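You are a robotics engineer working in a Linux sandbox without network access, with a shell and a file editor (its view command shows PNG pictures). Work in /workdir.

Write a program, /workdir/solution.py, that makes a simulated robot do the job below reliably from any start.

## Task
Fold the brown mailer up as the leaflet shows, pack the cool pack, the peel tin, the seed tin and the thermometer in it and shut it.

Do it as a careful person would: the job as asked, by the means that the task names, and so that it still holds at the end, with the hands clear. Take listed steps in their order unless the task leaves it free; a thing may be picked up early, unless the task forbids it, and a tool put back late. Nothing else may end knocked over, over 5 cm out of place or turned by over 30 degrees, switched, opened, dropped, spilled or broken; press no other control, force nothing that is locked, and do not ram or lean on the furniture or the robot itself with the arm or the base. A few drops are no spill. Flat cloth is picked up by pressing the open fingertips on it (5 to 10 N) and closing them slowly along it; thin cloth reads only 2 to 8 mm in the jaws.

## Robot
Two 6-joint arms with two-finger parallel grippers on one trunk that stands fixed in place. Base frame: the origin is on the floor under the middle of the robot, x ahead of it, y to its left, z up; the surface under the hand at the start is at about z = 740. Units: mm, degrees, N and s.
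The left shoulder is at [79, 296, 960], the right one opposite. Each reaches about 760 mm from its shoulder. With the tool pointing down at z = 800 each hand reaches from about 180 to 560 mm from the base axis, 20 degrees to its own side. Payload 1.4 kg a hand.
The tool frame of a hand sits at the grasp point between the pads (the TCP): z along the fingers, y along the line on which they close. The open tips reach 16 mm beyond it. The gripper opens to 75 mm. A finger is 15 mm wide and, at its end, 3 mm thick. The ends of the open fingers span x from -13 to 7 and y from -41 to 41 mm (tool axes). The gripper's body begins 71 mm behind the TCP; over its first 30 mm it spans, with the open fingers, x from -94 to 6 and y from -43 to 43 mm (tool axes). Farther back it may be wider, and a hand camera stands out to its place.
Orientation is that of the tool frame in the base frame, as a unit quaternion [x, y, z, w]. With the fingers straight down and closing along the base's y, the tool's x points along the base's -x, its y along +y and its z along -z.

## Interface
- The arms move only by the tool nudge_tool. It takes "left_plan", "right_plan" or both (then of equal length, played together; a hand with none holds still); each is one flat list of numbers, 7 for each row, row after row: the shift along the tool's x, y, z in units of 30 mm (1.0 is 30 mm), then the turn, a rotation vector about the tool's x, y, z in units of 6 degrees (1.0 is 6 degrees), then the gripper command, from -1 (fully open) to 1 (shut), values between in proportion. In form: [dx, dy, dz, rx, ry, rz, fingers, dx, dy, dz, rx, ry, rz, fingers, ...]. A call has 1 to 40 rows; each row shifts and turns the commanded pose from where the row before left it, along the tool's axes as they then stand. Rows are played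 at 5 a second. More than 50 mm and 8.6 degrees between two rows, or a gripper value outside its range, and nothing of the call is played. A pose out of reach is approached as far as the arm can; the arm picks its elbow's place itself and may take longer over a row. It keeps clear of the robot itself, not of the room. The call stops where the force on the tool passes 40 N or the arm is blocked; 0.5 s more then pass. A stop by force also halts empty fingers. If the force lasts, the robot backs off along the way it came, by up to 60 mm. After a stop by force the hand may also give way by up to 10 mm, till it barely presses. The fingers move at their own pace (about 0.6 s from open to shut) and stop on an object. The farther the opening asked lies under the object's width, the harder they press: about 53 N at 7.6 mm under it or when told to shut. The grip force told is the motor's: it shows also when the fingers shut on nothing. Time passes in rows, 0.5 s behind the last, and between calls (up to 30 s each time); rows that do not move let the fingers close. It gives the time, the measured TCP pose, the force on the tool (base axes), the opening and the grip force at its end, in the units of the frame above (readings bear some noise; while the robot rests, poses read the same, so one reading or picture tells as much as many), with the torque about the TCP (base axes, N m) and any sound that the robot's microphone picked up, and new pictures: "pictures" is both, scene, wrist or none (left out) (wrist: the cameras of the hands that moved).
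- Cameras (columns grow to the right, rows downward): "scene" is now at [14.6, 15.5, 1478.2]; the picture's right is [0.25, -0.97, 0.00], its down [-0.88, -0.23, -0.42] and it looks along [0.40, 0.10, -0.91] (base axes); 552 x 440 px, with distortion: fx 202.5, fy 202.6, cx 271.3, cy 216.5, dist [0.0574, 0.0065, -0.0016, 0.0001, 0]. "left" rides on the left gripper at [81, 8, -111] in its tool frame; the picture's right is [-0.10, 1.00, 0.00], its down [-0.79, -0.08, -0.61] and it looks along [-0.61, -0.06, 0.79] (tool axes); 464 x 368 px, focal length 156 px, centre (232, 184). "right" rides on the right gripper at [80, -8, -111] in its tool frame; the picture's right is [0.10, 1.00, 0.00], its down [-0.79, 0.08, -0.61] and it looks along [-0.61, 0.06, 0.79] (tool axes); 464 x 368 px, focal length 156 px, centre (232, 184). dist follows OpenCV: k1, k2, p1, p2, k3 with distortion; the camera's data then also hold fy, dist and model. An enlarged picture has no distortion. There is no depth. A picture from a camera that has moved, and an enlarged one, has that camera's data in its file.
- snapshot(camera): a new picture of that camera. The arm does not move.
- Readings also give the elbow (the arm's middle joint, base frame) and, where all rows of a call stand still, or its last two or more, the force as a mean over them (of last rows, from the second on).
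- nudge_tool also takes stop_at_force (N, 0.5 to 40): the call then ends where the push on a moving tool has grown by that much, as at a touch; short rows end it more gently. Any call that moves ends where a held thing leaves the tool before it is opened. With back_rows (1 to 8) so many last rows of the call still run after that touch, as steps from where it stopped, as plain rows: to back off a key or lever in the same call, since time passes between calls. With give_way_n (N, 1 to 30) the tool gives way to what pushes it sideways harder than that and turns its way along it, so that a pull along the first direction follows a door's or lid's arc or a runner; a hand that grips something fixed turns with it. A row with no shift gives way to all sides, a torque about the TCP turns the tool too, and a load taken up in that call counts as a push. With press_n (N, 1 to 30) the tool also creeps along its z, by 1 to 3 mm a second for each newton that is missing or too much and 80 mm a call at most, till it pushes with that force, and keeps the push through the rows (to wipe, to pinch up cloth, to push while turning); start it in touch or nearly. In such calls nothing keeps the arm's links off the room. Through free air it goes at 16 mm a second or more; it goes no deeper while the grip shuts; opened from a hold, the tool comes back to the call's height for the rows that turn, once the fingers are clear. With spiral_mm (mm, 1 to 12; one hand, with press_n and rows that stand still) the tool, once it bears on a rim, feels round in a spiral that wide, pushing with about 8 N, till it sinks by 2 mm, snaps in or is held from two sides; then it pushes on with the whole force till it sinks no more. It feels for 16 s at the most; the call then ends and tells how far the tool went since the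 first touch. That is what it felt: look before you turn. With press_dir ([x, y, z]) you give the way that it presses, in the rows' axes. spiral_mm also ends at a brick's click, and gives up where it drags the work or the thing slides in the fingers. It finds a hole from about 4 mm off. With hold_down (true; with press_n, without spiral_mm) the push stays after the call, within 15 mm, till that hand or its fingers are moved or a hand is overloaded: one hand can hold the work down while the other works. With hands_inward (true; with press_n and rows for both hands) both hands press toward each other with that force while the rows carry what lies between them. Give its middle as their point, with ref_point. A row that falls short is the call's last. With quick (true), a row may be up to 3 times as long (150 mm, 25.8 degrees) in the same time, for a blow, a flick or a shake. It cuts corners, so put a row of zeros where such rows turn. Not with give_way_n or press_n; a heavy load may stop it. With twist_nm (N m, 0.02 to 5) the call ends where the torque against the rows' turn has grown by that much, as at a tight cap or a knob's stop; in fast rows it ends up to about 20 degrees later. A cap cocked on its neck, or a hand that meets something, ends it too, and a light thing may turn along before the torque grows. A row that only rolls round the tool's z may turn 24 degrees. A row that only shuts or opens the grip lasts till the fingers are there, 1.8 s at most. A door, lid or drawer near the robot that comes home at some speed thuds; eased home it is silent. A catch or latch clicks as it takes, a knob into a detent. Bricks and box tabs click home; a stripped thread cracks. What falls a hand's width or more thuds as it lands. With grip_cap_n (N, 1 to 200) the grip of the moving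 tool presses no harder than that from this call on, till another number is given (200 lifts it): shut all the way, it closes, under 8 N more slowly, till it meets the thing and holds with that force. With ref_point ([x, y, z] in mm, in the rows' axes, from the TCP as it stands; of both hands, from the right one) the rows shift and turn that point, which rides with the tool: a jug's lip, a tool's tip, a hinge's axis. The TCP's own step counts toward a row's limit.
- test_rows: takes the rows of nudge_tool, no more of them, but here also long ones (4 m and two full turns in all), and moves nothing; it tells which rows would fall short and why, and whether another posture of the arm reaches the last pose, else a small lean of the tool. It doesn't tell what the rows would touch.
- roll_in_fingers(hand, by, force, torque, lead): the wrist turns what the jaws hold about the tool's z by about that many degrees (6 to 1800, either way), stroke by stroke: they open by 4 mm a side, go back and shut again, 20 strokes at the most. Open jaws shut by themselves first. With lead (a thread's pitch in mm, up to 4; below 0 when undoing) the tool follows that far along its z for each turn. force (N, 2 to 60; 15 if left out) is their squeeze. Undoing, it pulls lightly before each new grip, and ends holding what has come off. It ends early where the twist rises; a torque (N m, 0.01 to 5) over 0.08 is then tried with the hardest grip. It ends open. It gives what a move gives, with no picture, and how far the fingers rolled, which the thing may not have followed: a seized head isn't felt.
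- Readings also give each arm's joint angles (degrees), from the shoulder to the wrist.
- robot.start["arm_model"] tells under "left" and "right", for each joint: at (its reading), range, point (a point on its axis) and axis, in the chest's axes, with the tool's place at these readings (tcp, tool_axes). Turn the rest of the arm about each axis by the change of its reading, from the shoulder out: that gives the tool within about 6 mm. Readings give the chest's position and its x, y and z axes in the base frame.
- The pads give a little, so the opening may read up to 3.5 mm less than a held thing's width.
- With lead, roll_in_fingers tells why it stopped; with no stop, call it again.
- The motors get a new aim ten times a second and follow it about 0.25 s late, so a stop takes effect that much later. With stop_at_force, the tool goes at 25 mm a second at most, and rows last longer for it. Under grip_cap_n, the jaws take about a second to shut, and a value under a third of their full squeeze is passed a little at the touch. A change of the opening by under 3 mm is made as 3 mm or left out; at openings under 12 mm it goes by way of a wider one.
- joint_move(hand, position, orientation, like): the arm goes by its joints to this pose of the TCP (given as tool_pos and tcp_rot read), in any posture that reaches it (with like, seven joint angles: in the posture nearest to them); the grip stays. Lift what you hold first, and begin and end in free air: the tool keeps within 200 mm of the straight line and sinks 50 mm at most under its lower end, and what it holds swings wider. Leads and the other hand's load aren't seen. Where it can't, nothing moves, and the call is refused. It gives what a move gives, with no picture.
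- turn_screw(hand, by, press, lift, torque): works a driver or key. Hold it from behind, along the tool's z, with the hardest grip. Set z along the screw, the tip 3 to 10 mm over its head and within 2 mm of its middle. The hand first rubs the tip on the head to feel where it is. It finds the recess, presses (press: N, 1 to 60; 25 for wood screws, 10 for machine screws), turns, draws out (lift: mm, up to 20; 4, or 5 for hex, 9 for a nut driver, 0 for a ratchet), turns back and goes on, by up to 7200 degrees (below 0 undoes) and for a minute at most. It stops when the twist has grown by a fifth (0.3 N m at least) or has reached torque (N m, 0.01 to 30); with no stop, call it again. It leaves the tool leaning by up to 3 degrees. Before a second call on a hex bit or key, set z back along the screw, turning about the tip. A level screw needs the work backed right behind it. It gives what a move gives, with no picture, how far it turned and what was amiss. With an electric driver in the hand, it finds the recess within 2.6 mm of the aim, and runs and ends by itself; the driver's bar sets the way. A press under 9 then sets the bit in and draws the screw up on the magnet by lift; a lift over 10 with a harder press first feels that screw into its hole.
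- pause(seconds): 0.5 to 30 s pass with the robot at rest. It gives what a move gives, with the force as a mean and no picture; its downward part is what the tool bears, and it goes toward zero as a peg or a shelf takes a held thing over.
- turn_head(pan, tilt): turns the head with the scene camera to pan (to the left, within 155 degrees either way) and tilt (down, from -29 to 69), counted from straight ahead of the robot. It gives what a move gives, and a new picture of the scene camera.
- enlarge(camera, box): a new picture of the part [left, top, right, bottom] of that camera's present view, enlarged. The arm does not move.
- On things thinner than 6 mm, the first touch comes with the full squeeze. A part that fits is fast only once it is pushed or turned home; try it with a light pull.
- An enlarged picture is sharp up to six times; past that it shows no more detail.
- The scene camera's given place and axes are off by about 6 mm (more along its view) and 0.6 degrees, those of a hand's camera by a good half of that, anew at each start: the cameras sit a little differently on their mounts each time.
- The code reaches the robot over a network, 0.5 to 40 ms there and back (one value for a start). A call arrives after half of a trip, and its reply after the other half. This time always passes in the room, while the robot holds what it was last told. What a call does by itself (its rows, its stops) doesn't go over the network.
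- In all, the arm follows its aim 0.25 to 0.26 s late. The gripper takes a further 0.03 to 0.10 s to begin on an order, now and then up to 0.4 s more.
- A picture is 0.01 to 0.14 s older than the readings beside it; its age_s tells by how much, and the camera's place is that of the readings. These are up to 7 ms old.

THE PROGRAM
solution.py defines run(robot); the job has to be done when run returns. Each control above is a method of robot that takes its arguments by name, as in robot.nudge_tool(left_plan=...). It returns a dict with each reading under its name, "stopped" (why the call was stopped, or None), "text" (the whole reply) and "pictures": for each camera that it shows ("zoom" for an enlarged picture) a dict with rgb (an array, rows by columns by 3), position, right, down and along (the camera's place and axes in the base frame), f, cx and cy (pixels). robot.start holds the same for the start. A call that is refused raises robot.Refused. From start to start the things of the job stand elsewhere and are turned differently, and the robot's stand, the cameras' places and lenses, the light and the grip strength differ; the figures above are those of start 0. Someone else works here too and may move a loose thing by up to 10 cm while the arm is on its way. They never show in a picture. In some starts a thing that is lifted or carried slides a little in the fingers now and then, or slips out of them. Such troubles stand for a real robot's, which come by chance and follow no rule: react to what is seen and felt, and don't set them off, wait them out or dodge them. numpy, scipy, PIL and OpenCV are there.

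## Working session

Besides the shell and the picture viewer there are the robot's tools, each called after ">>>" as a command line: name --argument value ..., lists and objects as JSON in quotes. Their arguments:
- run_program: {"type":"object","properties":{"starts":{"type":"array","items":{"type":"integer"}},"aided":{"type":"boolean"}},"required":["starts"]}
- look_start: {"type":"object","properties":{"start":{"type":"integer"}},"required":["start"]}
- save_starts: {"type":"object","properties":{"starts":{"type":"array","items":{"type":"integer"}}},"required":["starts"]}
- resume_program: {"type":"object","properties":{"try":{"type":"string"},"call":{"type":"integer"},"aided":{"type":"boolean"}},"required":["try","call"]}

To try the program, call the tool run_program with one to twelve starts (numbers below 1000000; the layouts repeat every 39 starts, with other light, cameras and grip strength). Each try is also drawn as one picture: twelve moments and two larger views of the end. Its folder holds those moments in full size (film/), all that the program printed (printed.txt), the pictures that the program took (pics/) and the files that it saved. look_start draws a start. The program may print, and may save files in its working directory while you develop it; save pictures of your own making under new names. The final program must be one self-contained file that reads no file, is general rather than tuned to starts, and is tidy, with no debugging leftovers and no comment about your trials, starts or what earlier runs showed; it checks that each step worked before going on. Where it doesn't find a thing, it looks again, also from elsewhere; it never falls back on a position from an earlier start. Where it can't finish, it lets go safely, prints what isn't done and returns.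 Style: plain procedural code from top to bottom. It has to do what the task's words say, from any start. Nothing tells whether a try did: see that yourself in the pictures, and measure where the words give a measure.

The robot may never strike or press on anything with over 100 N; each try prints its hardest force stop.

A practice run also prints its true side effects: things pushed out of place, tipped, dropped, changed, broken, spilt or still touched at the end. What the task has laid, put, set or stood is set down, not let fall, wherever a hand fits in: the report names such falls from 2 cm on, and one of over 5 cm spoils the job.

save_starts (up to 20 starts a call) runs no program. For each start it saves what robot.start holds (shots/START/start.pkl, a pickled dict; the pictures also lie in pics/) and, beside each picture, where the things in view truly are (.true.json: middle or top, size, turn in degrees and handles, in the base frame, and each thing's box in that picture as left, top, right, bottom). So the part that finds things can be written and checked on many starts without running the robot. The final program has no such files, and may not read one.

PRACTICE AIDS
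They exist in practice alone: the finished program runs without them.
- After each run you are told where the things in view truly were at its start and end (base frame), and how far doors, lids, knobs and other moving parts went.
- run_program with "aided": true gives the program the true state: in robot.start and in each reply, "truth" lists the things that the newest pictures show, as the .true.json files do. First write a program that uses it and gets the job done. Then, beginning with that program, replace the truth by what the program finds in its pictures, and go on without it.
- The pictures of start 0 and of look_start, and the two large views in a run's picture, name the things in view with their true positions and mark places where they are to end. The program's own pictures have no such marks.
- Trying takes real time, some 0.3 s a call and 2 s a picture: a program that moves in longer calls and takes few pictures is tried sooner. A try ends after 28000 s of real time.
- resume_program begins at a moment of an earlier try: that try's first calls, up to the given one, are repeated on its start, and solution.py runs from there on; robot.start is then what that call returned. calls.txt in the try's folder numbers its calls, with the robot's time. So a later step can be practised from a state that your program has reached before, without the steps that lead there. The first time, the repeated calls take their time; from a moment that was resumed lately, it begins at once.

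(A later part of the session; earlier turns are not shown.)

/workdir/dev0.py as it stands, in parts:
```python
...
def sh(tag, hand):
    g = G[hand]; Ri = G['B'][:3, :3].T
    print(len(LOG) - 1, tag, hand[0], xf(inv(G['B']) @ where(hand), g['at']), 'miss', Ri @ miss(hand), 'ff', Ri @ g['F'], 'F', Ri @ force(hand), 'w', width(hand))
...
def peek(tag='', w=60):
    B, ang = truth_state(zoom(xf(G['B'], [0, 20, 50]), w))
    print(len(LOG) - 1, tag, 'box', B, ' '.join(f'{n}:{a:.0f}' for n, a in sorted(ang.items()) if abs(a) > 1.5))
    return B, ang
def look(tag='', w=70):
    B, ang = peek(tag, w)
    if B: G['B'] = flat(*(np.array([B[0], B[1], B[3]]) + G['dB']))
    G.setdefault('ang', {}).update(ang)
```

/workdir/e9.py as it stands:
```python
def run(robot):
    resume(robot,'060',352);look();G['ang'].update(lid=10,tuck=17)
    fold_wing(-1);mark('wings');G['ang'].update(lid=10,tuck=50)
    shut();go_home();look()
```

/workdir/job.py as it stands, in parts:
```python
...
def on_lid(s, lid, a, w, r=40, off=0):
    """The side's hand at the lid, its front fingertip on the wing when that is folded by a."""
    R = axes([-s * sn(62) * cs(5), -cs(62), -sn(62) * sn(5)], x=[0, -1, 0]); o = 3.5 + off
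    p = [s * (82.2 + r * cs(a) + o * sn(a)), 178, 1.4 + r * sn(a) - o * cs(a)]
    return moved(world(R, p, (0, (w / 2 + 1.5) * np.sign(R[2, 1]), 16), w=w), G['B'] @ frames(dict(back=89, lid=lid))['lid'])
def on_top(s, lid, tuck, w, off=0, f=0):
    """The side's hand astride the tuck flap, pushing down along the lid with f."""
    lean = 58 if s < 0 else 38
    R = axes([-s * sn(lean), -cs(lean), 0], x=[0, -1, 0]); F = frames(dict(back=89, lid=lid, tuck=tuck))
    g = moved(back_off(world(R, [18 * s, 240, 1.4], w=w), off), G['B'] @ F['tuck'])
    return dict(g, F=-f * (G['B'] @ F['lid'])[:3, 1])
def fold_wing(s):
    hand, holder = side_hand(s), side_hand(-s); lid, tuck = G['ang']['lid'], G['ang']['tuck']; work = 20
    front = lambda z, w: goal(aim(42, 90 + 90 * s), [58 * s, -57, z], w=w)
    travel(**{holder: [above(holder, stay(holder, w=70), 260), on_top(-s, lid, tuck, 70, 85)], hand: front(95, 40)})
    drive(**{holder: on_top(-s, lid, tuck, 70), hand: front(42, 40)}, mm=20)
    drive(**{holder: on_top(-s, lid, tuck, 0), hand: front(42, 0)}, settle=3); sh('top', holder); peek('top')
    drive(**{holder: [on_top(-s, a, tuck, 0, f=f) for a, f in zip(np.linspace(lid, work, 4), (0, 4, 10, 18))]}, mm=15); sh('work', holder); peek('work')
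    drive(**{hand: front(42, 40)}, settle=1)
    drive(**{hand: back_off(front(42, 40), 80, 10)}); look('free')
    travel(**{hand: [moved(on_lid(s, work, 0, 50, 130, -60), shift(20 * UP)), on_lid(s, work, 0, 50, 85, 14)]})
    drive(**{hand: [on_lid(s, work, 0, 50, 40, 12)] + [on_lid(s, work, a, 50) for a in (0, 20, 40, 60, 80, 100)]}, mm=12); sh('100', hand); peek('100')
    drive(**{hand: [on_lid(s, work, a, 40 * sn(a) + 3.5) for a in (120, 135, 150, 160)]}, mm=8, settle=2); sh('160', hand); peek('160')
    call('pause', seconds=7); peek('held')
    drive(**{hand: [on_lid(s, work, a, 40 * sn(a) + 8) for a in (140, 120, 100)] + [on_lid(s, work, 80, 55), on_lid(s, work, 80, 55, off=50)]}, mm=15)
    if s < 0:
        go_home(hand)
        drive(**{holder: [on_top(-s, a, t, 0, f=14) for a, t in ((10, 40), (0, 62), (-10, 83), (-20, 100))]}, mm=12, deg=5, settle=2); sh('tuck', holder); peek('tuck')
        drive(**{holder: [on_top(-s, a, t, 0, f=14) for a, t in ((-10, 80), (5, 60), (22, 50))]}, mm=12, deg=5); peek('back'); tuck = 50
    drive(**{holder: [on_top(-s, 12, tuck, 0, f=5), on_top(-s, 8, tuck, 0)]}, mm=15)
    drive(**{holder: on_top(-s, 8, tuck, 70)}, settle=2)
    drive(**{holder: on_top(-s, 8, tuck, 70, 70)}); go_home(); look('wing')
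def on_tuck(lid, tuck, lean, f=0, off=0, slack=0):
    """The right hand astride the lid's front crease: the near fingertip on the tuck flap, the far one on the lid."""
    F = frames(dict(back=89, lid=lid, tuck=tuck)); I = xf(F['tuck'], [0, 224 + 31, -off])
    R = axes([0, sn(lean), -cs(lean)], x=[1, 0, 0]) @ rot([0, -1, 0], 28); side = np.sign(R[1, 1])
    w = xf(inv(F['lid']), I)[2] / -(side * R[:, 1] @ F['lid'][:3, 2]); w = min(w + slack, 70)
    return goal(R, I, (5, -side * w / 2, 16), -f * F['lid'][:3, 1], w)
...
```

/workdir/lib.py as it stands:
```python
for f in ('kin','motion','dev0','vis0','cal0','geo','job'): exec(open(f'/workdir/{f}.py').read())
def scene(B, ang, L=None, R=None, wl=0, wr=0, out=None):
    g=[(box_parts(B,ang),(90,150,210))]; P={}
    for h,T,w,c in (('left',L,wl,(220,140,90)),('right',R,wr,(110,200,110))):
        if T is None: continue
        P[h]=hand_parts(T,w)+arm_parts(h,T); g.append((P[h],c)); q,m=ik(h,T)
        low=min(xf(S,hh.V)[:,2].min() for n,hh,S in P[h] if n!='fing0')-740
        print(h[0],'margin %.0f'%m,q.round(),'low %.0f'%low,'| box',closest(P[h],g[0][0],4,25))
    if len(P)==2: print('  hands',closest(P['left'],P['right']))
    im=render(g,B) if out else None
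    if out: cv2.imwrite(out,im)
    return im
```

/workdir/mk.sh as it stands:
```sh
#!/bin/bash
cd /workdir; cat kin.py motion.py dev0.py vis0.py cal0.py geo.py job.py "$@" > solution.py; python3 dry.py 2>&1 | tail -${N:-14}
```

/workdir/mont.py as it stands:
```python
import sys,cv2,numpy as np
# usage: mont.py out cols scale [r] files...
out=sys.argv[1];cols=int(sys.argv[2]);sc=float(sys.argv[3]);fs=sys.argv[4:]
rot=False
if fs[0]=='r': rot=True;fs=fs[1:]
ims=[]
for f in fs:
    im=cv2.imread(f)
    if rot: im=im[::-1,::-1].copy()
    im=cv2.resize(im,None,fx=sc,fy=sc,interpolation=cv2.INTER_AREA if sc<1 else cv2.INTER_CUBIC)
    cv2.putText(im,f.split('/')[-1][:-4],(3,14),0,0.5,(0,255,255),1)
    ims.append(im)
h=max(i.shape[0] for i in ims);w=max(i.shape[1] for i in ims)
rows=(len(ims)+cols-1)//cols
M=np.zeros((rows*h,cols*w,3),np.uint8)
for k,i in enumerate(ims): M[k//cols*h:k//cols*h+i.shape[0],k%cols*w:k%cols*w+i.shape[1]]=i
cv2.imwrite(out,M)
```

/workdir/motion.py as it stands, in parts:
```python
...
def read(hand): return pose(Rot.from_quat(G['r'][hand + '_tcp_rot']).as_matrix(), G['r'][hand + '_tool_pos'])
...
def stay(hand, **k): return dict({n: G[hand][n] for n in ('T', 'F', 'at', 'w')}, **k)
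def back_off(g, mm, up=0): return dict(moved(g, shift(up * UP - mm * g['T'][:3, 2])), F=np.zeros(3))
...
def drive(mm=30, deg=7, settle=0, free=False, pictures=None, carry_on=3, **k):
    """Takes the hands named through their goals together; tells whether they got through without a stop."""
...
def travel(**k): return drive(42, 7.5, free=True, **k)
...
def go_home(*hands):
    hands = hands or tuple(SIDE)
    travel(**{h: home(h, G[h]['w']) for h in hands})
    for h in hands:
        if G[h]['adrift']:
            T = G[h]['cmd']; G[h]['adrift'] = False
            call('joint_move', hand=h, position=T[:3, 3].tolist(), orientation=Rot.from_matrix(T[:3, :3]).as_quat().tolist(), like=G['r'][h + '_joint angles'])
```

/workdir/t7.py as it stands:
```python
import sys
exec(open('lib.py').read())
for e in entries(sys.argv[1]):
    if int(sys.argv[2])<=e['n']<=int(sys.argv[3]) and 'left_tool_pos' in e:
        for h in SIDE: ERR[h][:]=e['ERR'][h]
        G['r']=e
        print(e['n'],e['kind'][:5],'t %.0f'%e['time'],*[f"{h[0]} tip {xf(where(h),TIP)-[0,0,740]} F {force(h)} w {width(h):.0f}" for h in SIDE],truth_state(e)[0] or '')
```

>>> resume_program --try "060_start24" --call 352 --aided true

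```text
start 24: the program ran to its end; ended at 668 s after 53 calls; force stops 0; side effects: none; picture: runs/062_start24/film.png
truly, at the start (base frame, mm): brown mailer middle [415.0, -8.0, 741.0], turned -72.0 degrees; cool pack middle [483.0, 480.0, 749.0], turned -146.0 degrees; brown mailer inside top [419.0, -6.0, 743.0], turned -72.0 degrees; peel tin middle [507.0, 230.0, 749.0], turned -20.0 degrees; seed tin middle [605.0, -152.0, 749.0], turned -138.0 degrees; thermometer middle [508.0, -346.0, 748.0], turned -20.0 degrees; brown mailer right front ear middle [372.0, -143.0, 741.0], turned to -0.0 degrees (shut 90.0, open 0.0); brown mailer left inner wall middle [357.0, 170.0, 741.0], turned to 0.0 degrees (shut 90.0, open 0.0); brown mailer right inner wall middle [474.0, -185.0, 741.0], turned to 0.0 degrees (shut 90.0, open 0.0); brown mailer right wall top middle [464.0, -155.0, 741.0], turned to 0.0 degrees (shut 90.0, open 0.0); brown mailer left wall top middle [367.0, 139.0, 741.0], turned to 0.0 degrees (shut 90.0, open 0.0); brown mailer right outer wall middle [454.0, -124.0, 741.0], turned to -0.0 degrees (shut 90.0, open 0.0)
truly, at the end (base frame, mm): brown mailer middle [444.0, 19.0, 741.0], turned -85.0 degrees; cool pack middle [460.0, -24.0, 752.0], turned -175.0 degrees; peel tin middle [472.0, 72.0, 752.0], turned -52.0 degrees; seed tin middle [427.0, 60.0, 752.0], turned -142.0 degrees; thermometer middle [469.0, 19.0, 751.0], turned 5.0 degrees; brown mailer left wall top middle [436.0, 109.0, 800.0], turned to 84.3 degrees (shut 90.0, open 0.0); brown mailer left lid wing middle [435.0, 99.0, 814.0], turned to 94.9 degrees (shut 90.0, open 0.0); brown mailer left outer wall middle [436.0, 112.0, 771.0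], turned to 89.5 degrees (shut 90.0, open 0.0); brown mailer left inner wall middle [437.0, 105.0, 772.0], turned to 94.9 degrees (shut 90.0, open 0.0); brown mailer right wall top middle [451.0, -71.0, 800.0], turned to 80.1 degrees (shut 90.0, open 0.0); brown mailer right lid wing middle [448.0, -62.0, 814.0], turned to 91.3 degrees (shut 90.0, open 0.0); brown mailer right outer wall middle [452.0, -74.0, 771.0], turned to 89.6 degrees (shut 90.0, open 0.0); brown mailer right inner wall middle [451.0, -67.0, 772.0], turned to 99.1 degrees (shut 90.0, open 0.0); brown mailer tuck flap middle [385.0, 14.0, 869.0], turned to 19.2 degrees (shut 90.0, open 0.0); brown mailer front wall middle [388.0, 14.0, 770.0], turned to 90.7 degrees (shut 90.0, open 0.0); brown mailer lid middle [454.0, 20.0, 831.0], turned to 54.0 degrees (shut 90.0, open 0.0)
truly, parts that move: brown mailer right front ear turns from 90 (shut) to 0 (open) degrees: -0 at the start, -0 to -0 on the way, -0 at the end; brown mailer left inner wall turns from 90 (shut) to 0 (open) degrees: 0 at the start, 0 to 100 on the way, 94.9 at the end; brown mailer right inner wall turns from 90 (shut) to 0 (open) degrees: 0 at the start, 0 to 99.1 on the way, 99.1 at the end; brown mailer right wall top turns from 90 (shut) to 0 (open) degrees: 0 at the start, 0 to 80.4 on the way, 80.1 at the end; brown mailer left wall top turns from 90 (shut) to 0 (open) degrees: 0 at the start, 0 to 84.5 on the way, 84.3 at the end; brown mailer right outer wall turns from 90 (shut) to 0 (open) degrees: -0 at the start, -0 to 89.6 on the way, 89.6 at the end; brown mailer left outer wall turns from 90 (shut) to 0 (open) degrees: 89.6 at the start, 89.5 to 89.6 on the way, 89.5 at the end; brown mailer left lid wing turns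 from 90 (shut) to 0 (open) degrees: 0.4 at the start, 0.4 to 160.1 on the way, 94.9 at the end
5 innerR:99 lid:86 outerR:90 topR:80 tuck:55 wingL:95 wingR:91
375 back box (416.0, 16.0, 764.0, -86.0, 23) back:90 front:91 innerR:99 lid:69 outerR:90 topL:84 topR:80 tuck:19 wingL:95 wingR:91
380 wing box (437.0, 20.0, 741.0, -86.0, 0) front:91 innerL:95 innerR:99 outerL:90 outerR:90 topL:84 topR:80 tuck:23 wingL:95 wingR:91
MARK wings 380
383 on box (437.0, 20.0, 741.0, -86.0, 0) back:90 front:91 innerL:95 innerR:99 lid:37 topL:84 topR:80 tuck:23 wingL:95 wingR:91
384 (15, 70, 10, 3, 0, 25) r [  1.8  -3.4 166.8] miss [-1.8  3.7  3.4] ff [ 0.   0.7 -2.9] F [-5.3  8.8  0.9] w 56.2
385  box (437.0, 20.0, 741.0, -86.0, 0) back:90 front:91 innerL:95 innerR:99 lid:37 topL:84 topR:80 tuck:23 wingL:95 wingR:91
386 (25, 90, 10, 5, 0, 14) r [  3.4 -15.9 144.5] miss [-3.4 -0.   3.6] ff [-0.   2.  -4.6] F [-2.9  8.   0.5] w 49.1
387  box (437.0, 20.0, 741.0, -86.0, 0) back:90 front:91 innerR:99 lid:43 outerR:90 topL:84 topR:80 tuck:23 wingL:95 wingR:91
388 (30, 116, 10, 4) r [  1.  -13.5 129.7] miss [-1.  -1.   0.9] ff [ 0.   1.9 -3.5] F [-0.7  0.8 -0.1] w 31.2
389  box (437.0, 20.0, 741.0, -86.0, 0) back:90 front:91 innerL:95 innerR:99 lid:48 topL:84 topR:80 tuck:23 wingL:95 wingR:91
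390 (55, 116, 25, 2) r [  1.9 -39.8  93.6] miss [-1.9  1.9 -0.2] ff [-0.   1.6 -1.2] F [-3.   5.7 -0.9] w 34.1
391  box (437.0, 20.0, 741.0, -86.0, 0) back:91 front:91 innerL:95 innerR:99 lid:72 topL:84 topR:80 tuck:23 wingL:95 wingR:91
392 (70, 116, 33, 2) r [  1.2 -44.5  68.9] miss [-1.2  1.  -1.4] ff [ 0.   1.9 -0.7] F [ 0.3 -1.2  4.8] w 36.9
393  box (437.0, 20.0, 741.0, -86.0, 0) back:91 front:91 innerL:95 innerR:99 lid:86 topL:84 topR:80 tuck:23 wingL:95 wingR:91
394 let r [ -3.7 -61.2  68.2] miss [ 3.7 -4.2 -2.5] ff [0. 0. 0.] F [ 2.8 -4.7  0.8] w 62.9
395  box (436.0, 20.0, 741.0, -86.0, 0) back:91 front:91 innerL:95 innerR:99 lid:85 topL:84 topR:80 tuck:23 wingL:95 wingR:91
397 up box (437.0, 20.0, 741.0, -86.0, 0) back:91 front:91 innerL:95 innerR:99 lid:58 topL:84 topR:80 tuck:23 wingL:95 wingR:91
399 down r [  3.  -35.3  60.4] miss [-3.   5.3  0.6] ff [  0.   0. -14.] F [-1.6  0.1 20.7] w 0.0
400  box (444.0, 19.0, 741.0, -85.0, 0) back:91 front:90 innerL:95 innerR:99 lid:88 topL:84 topR:80 tuck:13 wingL:95 wingR:91
403 shut box (444.0, 19.0, 741.0, -85.0, 0) back:91 front:91 innerL:95 innerR:99 lid:54 topL:84 topR:80 tuck:19 wingL:95 wingR:91
405  box (444.0, 19.0, 741.0, -85.0, 0) front:91 innerL:95 innerR:99 outerL:90 outerR:90 topL:84 topR:80 tuck:19 wingL:95 wingR:91
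```

```bash
cd /workdir; sed -n 1,18p runs/062*/printed.txt | cut -c1-190; python3 mont.py tmp/m.png 4 0.7 runs/062_start24/L{356,358,368,373,375,380,383,405}_zoom.png; python3 t7.py 062 370 378
```

```text
353  box (406.0, 18.0, 741.0, -87.0, 0) front:90 innerL:100 innerR:99 outerL:90 outerR:90 topL:79 topR:80 tuck:17 wingR:91
356 top r [ 17.6  33.2 181.4] miss [0.4 0.1 0.5] ff [0. 0. 0.] F [ 1.6 -1.7 -0.2] w 2.1
357 top box (405.0, 18.0, 742.0, -87.0, 0) back:90 front:90 innerL:100 lid:8 outerL:90 topL:79 topR:80 tuck:18 wingR:91
358 work r [ 20.6  13.7 173.8] miss [-2.6 -1.3  2.1] ff [ -0.    5.9 -17. ] F [-0.1  0.3  9.9] w 2.1
359 work box (405.0, 18.0, 742.0, -87.0, 0) back:90 front:90 innerL:100 lid:17 outerL:90 topL:79 topR:80 tuck:20 wingR:91
362 free box (405.0, 18.0, 741.0, -87.0, 0) back:90 front:90 innerL:100 lid:17 outerL:90 topL:79 topR:80 tuck:21 wingR:91
364 100 l [-80.6  -1.  103.8] miss [ 1.9 -0.   2.6] ff [0. 0. 0.] F [-3.2 -1.3  3.1] w 50.4
365 100 box (405.0, 18.0, 742.0, -87.0, 0) back:89 front:90 innerL:95 lid:19 outerL:90 topL:84 topR:80 tuck:20 wingL:97 wingR:91
366 160 l [-49.7  26.9 111. ] miss [ 3.9 -6.2  2.9] ff [0. 0. 0.] F [-4.2 -4.1  0.7] w 17.4
367 160 box (408.0, 16.0, 742.0, -87.0, 0) back:89 fearL:90 innerL:95 lid:20 outerL:90 topL:84 topR:80 tuck:18 wingL:160 wingR:91
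369 held box (408.0, 16.0, 742.0, -87.0, 0) back:89 front:90 innerL:95 lid:20 outerL:90 topL:84 topR:80 tuck:18 wingL:160 wingR:91
372 tuck r [ 20.5  68.4 130.4] miss [-2.5 12.7 34.3] ff [  0.   -5.  -13.1] F [ 2.1 -3.3  7. ] w 2.1
373 tuck box (448.0, 18.0, 794.0, -86.0, 70) back:90 front:91 innerL:95 innerR:99 lid:86 outerR:90 topR:80 tuck:55 wingL:95 wingR:91
375 back box (416.0, 16.0, 764.0, -86.0, 23) back:90 front:91 innerR:99 lid:69 outerR:90 topL:84 topR:80 tuck:19 wingL:95 wingR:91
380 wing box (437.0, 20.0, 741.0, -86.0, 0) front:91 innerL:95 innerR:99 outerL:90 outerR:90 topL:84 topR:80 tuck:23 wingL:95 wingR:91
MARK wings 380
383 on box (437.0, 20.0, 741.0, -86.0, 0) back:90 front:91 innerL:95 innerR:99 lid:37 topL:84 topR:80 tuck:23 wingL:95 wingR:91
384 (15, 70, 10, 3, 0, 25) r [  1.8  -3.4 166.8] miss [-1.8  3.7  3.4] ff [ 0.   0.7 -2.9] F [-5.3  8.8  0.9] w 56.2
370 nudge t 621 l tip [435.3 163.5 119.9] F [-1.6 -1.6 -1.7] w 55 r tip [419.9  -6.6 172.3] F [-1.7 -1.4  9.6] w 2 (409.0, 16.0, 741.0, -87.0, 0)
371 nudge t 623 l tip [300.3 309.9 152. ] F [ 2.9 -0.8  0.7] w 55 r tip [419.9  -6.7 172.3] F [-2.  -0.3  9.6] w 2 (409.0, 16.0, 741.0, -87.0, 0)
372 nudge t 626 l tip [294.8 311.2 151.7] F [1.6 1.9 1.4] w 55 r tip [474.4  -1.4 130.4] F [-3.2 -2.3  7. ] w 2 (448.0, 18.0, 794.0, -86.0, 70)
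374 nudge t 629 l tip [294.7 311.3 151.5] F [1.8 1.2 0.9] w 55 r tip [398.1  -8.2 137.1] F [-1.3 -0.4  4.5] w 2 (416.0, 16.0, 764.0, -86.0, 23)
376 nudge t 630 l tip [294.6 311.3 151.5] F [1.9 1.5 0.5] w 55 r tip [435.1  -2.1 174. ] F [ 0.4  1.3 -0.1] w 2 (443.0, 21.0, 745.0, -86.0, 3)
377 nudge t 632 l tip [294.5 311.3 151.4] F [0.7 1.1 1.1] w 55 r tip [435.2  -0.5 175.8] F [ 1.6  2.7 -2.4] w 70 (437.0, 20.0, 741.0, -86.0, 0)
378 nudge t 633 l tip [294.5 311.3 151.4] F [0.9 1.2 0.8] w 55 r tip [392.  -44.8 208.6] F [ 2.3  4.2 -0.9] w 70 (437.0, 20.0, 741.0, -86.0, 0)[ WARN:0@0.013] global loadsave.cpp:275 findDecoder imread_('runs/062_start24/L356_zoom.png'): can't open/read file: check file path/integrity
Traceback (most recent call last):
  File "/workdir/mont.py", line 10, in <module>
    im=cv2.resize(im,None,fx=sc,fy=sc,interpolation=cv2.INTER_AREA if sc<1 else cv2.INTER_CUBIC)
cv2.error: OpenCV(4.12.0) /io/opencv/modules/imgproc/src/resize.cpp:4208: error: (-215:Assertion failed) !ssize.empty() in function 'resize'
```

View /workdir/tmp/m.png

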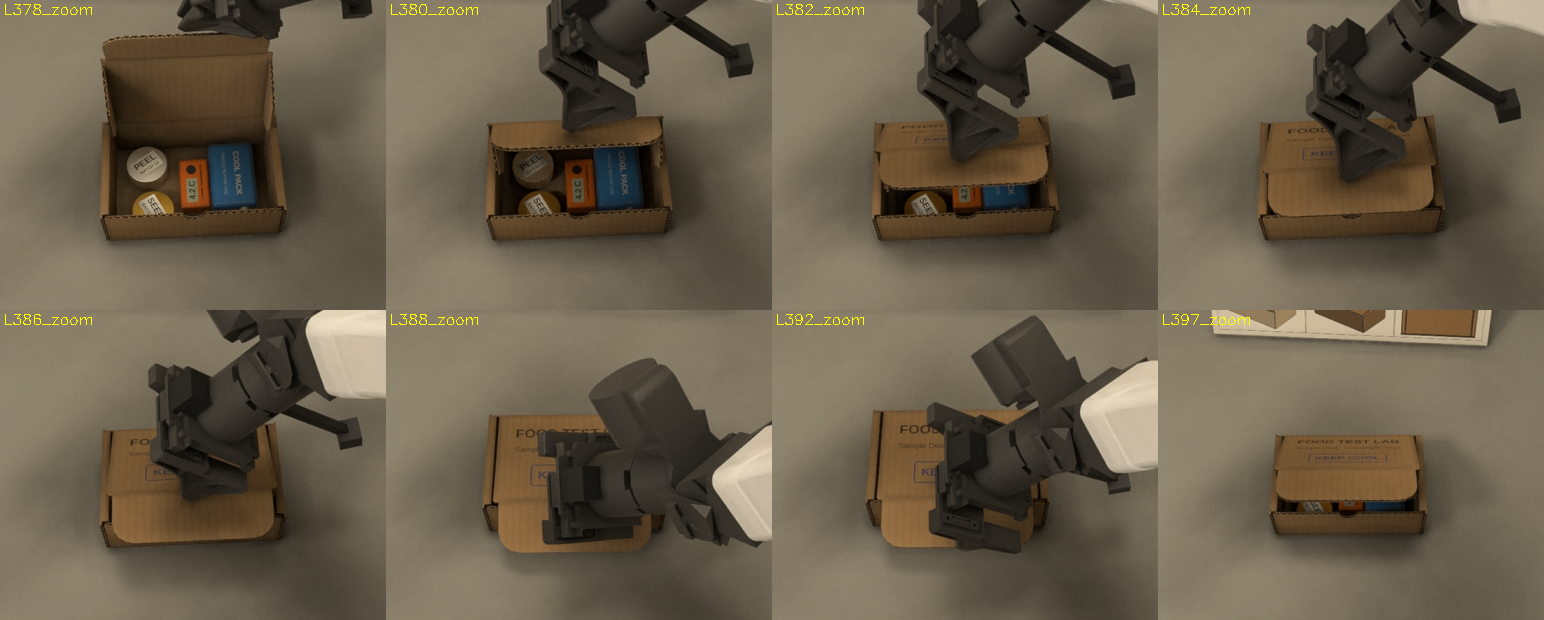

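```bash
cd /workdir; python3 - <<'E'
s=open('job.py').read()
s=s.replace("work = 20","work = 10")
old=s[s.index("    if s < 0:\n        go_home(hand)"):s.index("def on_tuck(")]
new='''    if s < 0:
        travel(**{hand: [on_lid(s, work, 0, 50, 110, -40), front(95, 40)]}); look('pin')
        drive(**{hand: front(42, 40)}, mm=20)
        drive(**{hand: front(42, 0)}, settle=3)
        drive(**{holder: [on_top(-s, a, t, 0) for a, t in ((8, 40), (0, 62), (-10, 83), (-20, 100))]}, mm=12, deg=5, settle=2); sh('tuck', holder); peek('tuck')
        drive(**{holder: [on_top(-s, a, t, 0) for a, t in ((-10, 80), (5, 60), (22, 50))]}, mm=12, deg=5); peek('back'); tuck = 50
    drive(**{holder: on_top(-s, 5, tuck, 0)}, mm=15)
    drive(**{holder: on_top(-s, 5, tuck, 70), hand: stay(hand, w=40)}, settle=2)
    drive(**{holder: on_top(-s, 5, tuck, 70, 70), hand: back_off(stay(hand), 70, 10)}); go_home(); look('wing')
'''
s=s.replace(old,new)
open('job.py','w').write(s)
E
N=40 ./mk.sh e9.py
```

```text
!! 366 {'leftbox': (0, ('body', 'wingL'), 6)}
!! 370 {'leftbox': (4, ('body', 'wingL'), 0)}
!! 375 {'rightbox': (-10, ('body', 'tuck'), 14)}
!! 377 {'rightbox': (-8, ('body', 'tuck'), 0)}
!! 391 {'rightbox': (0, ('body', 'tuck'), 2)}
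!! 393 {'rightbox': (-7, ('body', 'tuck'), 3)}
!! 402 {'rightbox': (-21, ('body', 'tuck'), 3)}
!! 405 {'rightbox': (-20, ('body', 'tuck'), 3)}
!! 407 {'rightbox': (-1, ('fing3', 'tuck'), 0)}
dry run ok, calls 408
```

>>> resume_program --try "060_start24" --call 352 --aided true

```text
start 24: the program ran to its end; ended at 671 s after 58 calls; force stops 2, the hardest at 55 N; side effects: post box lid is still touched; post box flap is still touched; post box right side is still touched; picture: runs/063_start24/film.png
truly, at the start (base frame, mm): brown mailer middle [415.0, -8.0, 741.0], turned -72.0 degrees; cool pack middle [483.0, 480.0, 749.0], turned -146.0 degrees; brown mailer inside top [419.0, -6.0, 743.0], turned -72.0 degrees; peel tin middle [507.0, 230.0, 749.0], turned -20.0 degrees; seed tin middle [605.0, -152.0, 749.0], turned -138.0 degrees; thermometer middle [508.0, -346.0, 748.0], turned -20.0 degrees; brown mailer right front ear middle [372.0, -143.0, 741.0], turned to -0.0 degrees (shut 90.0, open 0.0); brown mailer left inner wall middle [357.0, 170.0, 741.0], turned to 0.0 degrees (shut 90.0, open 0.0); brown mailer right inner wall middle [474.0, -185.0, 741.0], turned to 0.0 degrees (shut 90.0, open 0.0); brown mailer right wall top middle [464.0, -155.0, 741.0], turned to 0.0 degrees (shut 90.0, open 0.0); brown mailer left wall top middle [367.0, 139.0, 741.0], turned to 0.0 degrees (shut 90.0, open 0.0); brown mailer right outer wall middle [454.0, -124.0, 741.0], turned to -0.0 degrees (shut 90.0, open 0.0)
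truly, at the end (base frame, mm): brown mailer middle [271.0, -263.0, 742.0], turned -145.0 degrees; cool pack middle [238.0, -300.0, 753.0], turned 125.0 degrees; brown mailer inside top [273.0, -266.0, 744.0], turned -145.0 degrees; peel tin middle [327.0, -255.0, 753.0], turned -108.0 degrees; seed tin middle [289.0, -215.0, 753.0], turned 155.0 degrees; thermometer middle [270.0, -270.0, 752.0], turned -54.0 degrees; brown mailer tuck flap middle [304.0, -306.0, 936.0], turned to -1.3 degrees (shut 90.0, open 0.0); brown mailer lid middle [303.0, -307.0, 855.0], turned to 1.0 degrees (shut 90.0, open 0.0); brown mailer right lid wing middle [225.0, -337.0, 857.0], turned to 91.3 degrees (shut 90.0, open 0.0); brown mailer left lid wing middle [368.0, -239.0, 855.0], turned to 60.3 degrees (shut 90.0, open 0.0); brown mailer back wall middle [303.0, -309.0, 772.0], turned to 90.0 degrees (shut 90.0, open 0.0); brown mailer left wall top middle [345.0, -210.0, 799.0], turned to 94.9 degrees (shut 90.0, open 0.0); brown mailer right wall top middle [197.0, -314.0, 802.0], turned to 80.1 degrees (shut 90.0, open 0.0); brown mailer left inner wall middle [341.0, -212.0, 771.0], turned to 84.4 degrees (shut 90.0, open 0.0); brown mailer right inner wall middle [200.0, -312.0, 774.0], turned to 99.1 degrees (shut 90.0, open 0.0); brown mailer left outer wall middle [347.0, -208.0, 771.0], turned to 89.5 degrees (shut 90.0, open 0.0)
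truly, parts that move: brown mailer right front ear turns from 90 (shut) to 0 (open) degrees: -0 at the start, -0 to -0 on the way, -0 at the end; brown mailer left inner wall turns from 90 (shut) to 0 (open) degrees: 0 at the start, 0 to 100 on the way, 84.4 at the end; brown mailer right inner wall turns from 90 (shut) to 0 (open) degrees: 0 at the start, 0 to 99.1 on the way, 99.1 at the end; brown mailer right wall top turns from 90 (shut) to 0 (open) degrees: 0 at the start, 0 to 80.3 on the way, 80.1 at the end; brown mailer left wall top turns from 90 (shut) to 0 (open) degrees: 0 at the start, 0 to 95.9 on the way, 94.9 at the end; brown mailer right outer wall turns from 90 (shut) to 0 (open) degrees: -0 at the start, -0 to 89.6 on the way, 89.6 at the end; brown mailer left lid wing turns from 90 (shut) to 0 (open) degrees: 0.4 at the start, 0.4 to 111 on the way, 60.3 at the end; brown mailer left outer wall turns from 90 (shut) to 0 (open) degrees: 89.6 at the start, 89.5 to 89.6 on the way, 89.5 at the end
L:64 wingR:91
383 wing box (407.0, 11.0, 741.0, -90.0, 0) front:90 innerL:100 innerR:99 outerL:90 outerR:90 topL:80 topR:80 tuck:50 wingL:65 wingR:91
MARK wings 383
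386 on box (407.0, 11.0, 741.0, -90.0, 0) back:90 front:90 innerL:100 innerR:99 topL:80 topR:80 tuck:50 wingL:65 wingR:91
387 (15, 70, 10, 3, 0, 25) r [  3.2  -3.1 167.6] miss [-3.2  3.4  2.7] ff [ 0.   0.7 -2.9] F [-3.6  7.3  0.7] w 56.4
388  box (407.0, 11.0, 741.0, -90.0, 0) back:90 front:90 innerL:100 innerR:99 topL:80 topR:80 tuck:50 wingL:65 wingR:91
389 (25, 90, 10, 5, 0, 14) r [  0.8   0.5 156.3] miss [ -0.8 -16.4  -8.2] ff [ 0.   2.  -4.6] F [ 0.7  2.4 10.1] w 47.1
390  box (407.0, 11.0, 741.0, -90.0, 0) back:90 front:90 innerL:100 innerR:99 lid:3 topL:80 topR:80 tuck:50 wingL:65 wingR:91
391 (30, 116, 10, 4) r [ -0.7  24.5 153.8] miss [  0.7 -39.1 -23.2] ff [ 0.   1.9 -3.5] F [ 6.4  0.4 18.3] w 32.2
392  box (407.0, 11.0, 742.0, -90.0, 0) back:90 front:90 innerL:100 innerR:99 lid:-2 topL:80 topR:80 tuck:49 wingL:65 wingR:91
393 (55, 116, 25, 2) r [ -6.2 -16.  113.2] miss [  6.2 -21.9 -19.8] ff [ 0.   1.6 -1.2] F [-1.2  0.6  5.7] w 35.4
394  box (400.0, 12.0, 741.0, -89.0, 0) back:91 front:90 innerL:88 innerR:99 lid:25 topL:92 topR:80 tuck:49 wingL:65 wingR:91
395 (70, 116, 33, 2) r [ -8.7 -12.3  98. ] miss [  8.7 -31.2 -30.4] ff [ 0.   1.9 -0.7] F [ 3.9  3.2 10.4] w 39.5
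396  box (399.0, 12.0, 742.0, -89.0, 0) back:91 front:90 innerL:84 innerR:99 lid:28 topL:96 topR:80 tuck:66 wingL:63 wingR:91
397 let r [-11.  -39.4  79.6] miss [ 11. -26. -14.] ff [0. 0. 0.] F [ 3.3 -1.4  7.7] w 62.9
398  box (399.0, 13.0, 741.0, -89.0, 0) back:91 front:90 innerL:84 lid:28 outerL:90 topL:95 topR:80 tuck:66 wingL:61 wingR:91
400 up box (370.0, 9.0, 742.0, -89.0, 0) back:91 front:90 innerL:84 innerR:99 lid:13 topL:95 topR:80 tuck:50 wingL:61 wingR:91
STOPPED 402 stopped in row 4 (right hand): the force on the tool passed its limit at 46 N (the reading
402 down r [  1.8   2.6 146.6] miss [0. 0. 0.] ff [0. 0. 0.] F [ 5.6 -3.5 14.9] w 4.9
403  box (363.0, 50.0, 741.0, -170.0, 0) back:91 bearL:90 innerL:84 innerR:99 lid:5 topL:95 topR:80 tuck:-7 wingL:60 wingR:91
STOPPED 405 stopped in row 3 (right hand): the force on the tool passed its limit at 55 N (the reading
406 shut box (364.0, 48.0, 741.0, -173.0, 0) back:91 innerL:84 innerR:99 lid:2 outerL:90 topL:95 topR:80 tuck:-4 wingL:60 wingR:91
410  box (271.0, -263.0, 742.0, -145.0, 1) back:90 innerL:84 innerR:99 outerL:90 topL:95 topR:80 wingL:60 wingR:91
```

```bash
cd /workdir; ls; head -40 runs/063_start24/printed.txt
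```

```text
__pycache__
act.py
cal0.py
dev0.py
dev1.py
dry.py
e1.py
e10.py
e2.py
e3.py
e4.py
e5.py
e6.py
e7.py
e8.py
e9.py
geo.py
job.py
kin.py
lib.py
mk.sh
mont.py
motion.py
old
ov.py
pics
runs
shots
solution.py
start0
t1.py
t10.py
t2.py
t3.py
t4.py
t5.py
t6.py
t7.py
t8.py
t9.py
tmp
vis0.py
353  box (406.0, 18.0, 741.0, -87.0, 0) front:90 innerL:100 innerR:99 outerL:90 outerR:90 topL:79 topR:80 tuck:17 wingR:91
356 top r [ 16.8  34.  181.9] miss [ 1.2 -0.6  0. ] ff [0. 0. 0.] F [ 3.4 -5.5  1. ] w 2.1
357 top box (405.0, 19.0, 742.0, -87.0, 0) back:90 front:90 innerL:100 lid:7 outerL:90 topL:79 topR:80 tuck:20 wingR:91
358 work r [ 19.4  37.9 178.2] miss [-1.4 -4.5  3.7] ff [ -0.    2.8 -17.8] F [ 1.6 -2.1 15.2] w 2.1
359 work box (405.0, 19.0, 741.0, -87.0, 0) back:90 front:90 innerL:100 lid:4 outerL:90 topL:79 topR:80 tuck:24 wingR:91
362 free box (405.0, 19.0, 742.0, -87.0, 0) back:90 front:90 innerL:100 lid:4 outerL:90 topL:79 topR:80 tuck:25 wingR:91
364 100 l [-80.4   7.9 114.4] miss [1.7 0.2 1.4] ff [0. 0. 0.] F [-2.7  3.  -0.5] w 50.4
365 100 box (405.0, 19.0, 742.0, -87.0, 0) back:90 front:90 innerL:100 lid:3 outerL:90 topL:79 topR:80 tuck:25 wingL:96 wingR:91
366 160 l [-61.8  48.8 114.2] miss [ 16.  -18.    5.2] ff [0. 0. 0.] F [-17.7  -5.2   6.5] w 17.4
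367 160 box (407.0, 9.0, 743.0, -91.0, 2) back:90 front:90 innerL:100 outerL:90 topL:79 topR:80 tuck:31 wingL:111 wingR:91
369 held box (407.0, 8.0, 743.0, -92.0, 2) back:90 front:90 innerL:100 outerL:90 topL:79 topR:80 tuck:32 wingL:111 wingR:91
372 pin box (407.0, 11.0, 742.0, -90.0, 0) back:90 front:90 innerL:100 outerL:90 topL:79 topR:80 tuck:30 wingL:65 wingR:91
375 tuck r [ 18.7  79.9 166.6] miss [-0.7  1.2 -2. ] ff [0. 0. 0.] F [ 2.8 -3.6  3.6] w 2.1
376 tuck box (407.0, 12.0, 742.0, -89.0, 0) back:88 front:90 innerL:100 lid:-17 outerL:90 topL:79 topR:80 tuck:99 wingL:65 wingR:91
378 back box (406.0, 11.0, 742.0, -89.0, 0) back:90 front:90 innerL:100 lid:18 outerL:90 topL:80 topR:80 tuck:53 wingL:64 wingR:91
383 wing box (407.0, 11.0, 741.0, -90.0, 0) front:90 innerL:100 innerR:99 outerL:90 outerR:90 topL:80 topR:80 tuck:50 wingL:65 wingR:91
MARK wings 383
386 on box (407.0, 11.0, 741.0, -90.0, 0) back:90 front:90 innerL:100 innerR:99 topL:80 topR:80 tuck:50 wingL:65 wingR:91
387 (15, 70, 10, 3, 0, 25) r [  3.2  -3.1 167.6] miss [-3.2  3.4  2.7] ff [ 0.   0.7 -2.9] F [-3.6  7.3  0.7] w 56.4
388  box (407.0, 11.0, 741.0, -90.0, 0) back:90 front:90 innerL:100 innerR:99 topL:80 topR:80 tuck:50 wingL:65 wingR:91
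389 (25, 90, 10, 5, 0, 14) r [  0.8   0.5 156.3] miss [ -0.8 -16.4  -8.2] ff [ 0.   2.  -4.6] F [ 0.7  2.4 10.1] w 47.1
390  box (407.0, 11.0, 741.0, -90.0, 0) back:90 front:90 innerL:100 innerR:99 lid:3 topL:80 topR:80 tuck:50 wingL:65 wingR:91
391 (30, 116, 10, 4) r [ -0.7  24.5 153.8] miss [  0.7 -39.1 -23.2] ff [ 0.   1.9 -3.5] F [ 6.4  0.4 18.3] w 32.2
392  box (407.0, 11.0, 742.0, -90.0, 0) back:90 front:90 innerL:100 innerR:99 lid:-2 topL:80 topR:80 tuck:49 wingL:65 wingR:91
393 (55, 116, 25, 2) r [ -6.2 -16.  113.2] miss [  6.2 -21.9 -19.8] ff [ 0.   1.6 -1.2] F [-1.2  0.6  5.7] w 35.4
394  box (400.0, 12.0, 741.0, -89.0, 0) back:91 front:90 innerL:88 innerR:99 lid:25 topL:92 topR:80 tuck:49 wingL:65 wingR:91
395 (70, 116, 33, 2) r [ -8.7 -12.3  98. ] miss [  8.7 -31.2 -30.4] ff [ 0.   1.9 -0.7] F [ 3.9  3.2 10.4] w 39.5
396  box (399.0, 12.0, 742.0, -89.0, 0) back:91 front:90 innerL:84 innerR:99 lid:28 topL:96 topR:80 tuck:66 wingL:63 wingR:91
397 let r [-11.  -39.4  79.6] miss [ 11. -26. -14.] ff [0. 0. 0.] F [ 3.3 -1.4  7.7] w 62.9
398  box (399.0, 13.0, 741.0, -89.0, 0) back:91 front:90 innerL:84 lid:28 outerL:90 topL:95 topR:80 tuck:66 wingL:61 wingR:91
400 up box (370.0, 9.0, 742.0, -89.0, 0) back:91 front:90 innerL:84 innerR:99 lid:13 topL:95 topR:80 tuck:50 wingL:61 wingR:91
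STOPPED 402 stopped in row 4 (right hand): the force on the tool passed its limit at 46 N (the reading
402 down r [  1.8   2.6 146.6] miss [0. 0. 0.] ff [0. 0. 0.] F [ 5.6 -3.5 14.9] w 4.9
403  box (363.0, 50.0, 741.0, -170.0, 0) back:91 bearL:90 innerL:84 innerR:99 lid:5 topL:95 topR:80 tuck:-7 wingL:60 wingR:91
STOPPED 405 stopped in row 3 (right hand): the force on the tool passed its limit at 55 N (the reading
406 shut box (364.0, 48.0, 741.0, -173.0, 0) back:91 innerL:84 innerR:99 lid:2 outerL:90 topL:95 topR:80 tuck:-4 wingL:60 wingR:91
410  box (271.0, -263.0, 742.0, -145.0, 1) back:90 innerL:84 innerR:99 outerL:90 topL:95 topR:80 wingL:60 wingR:91
```

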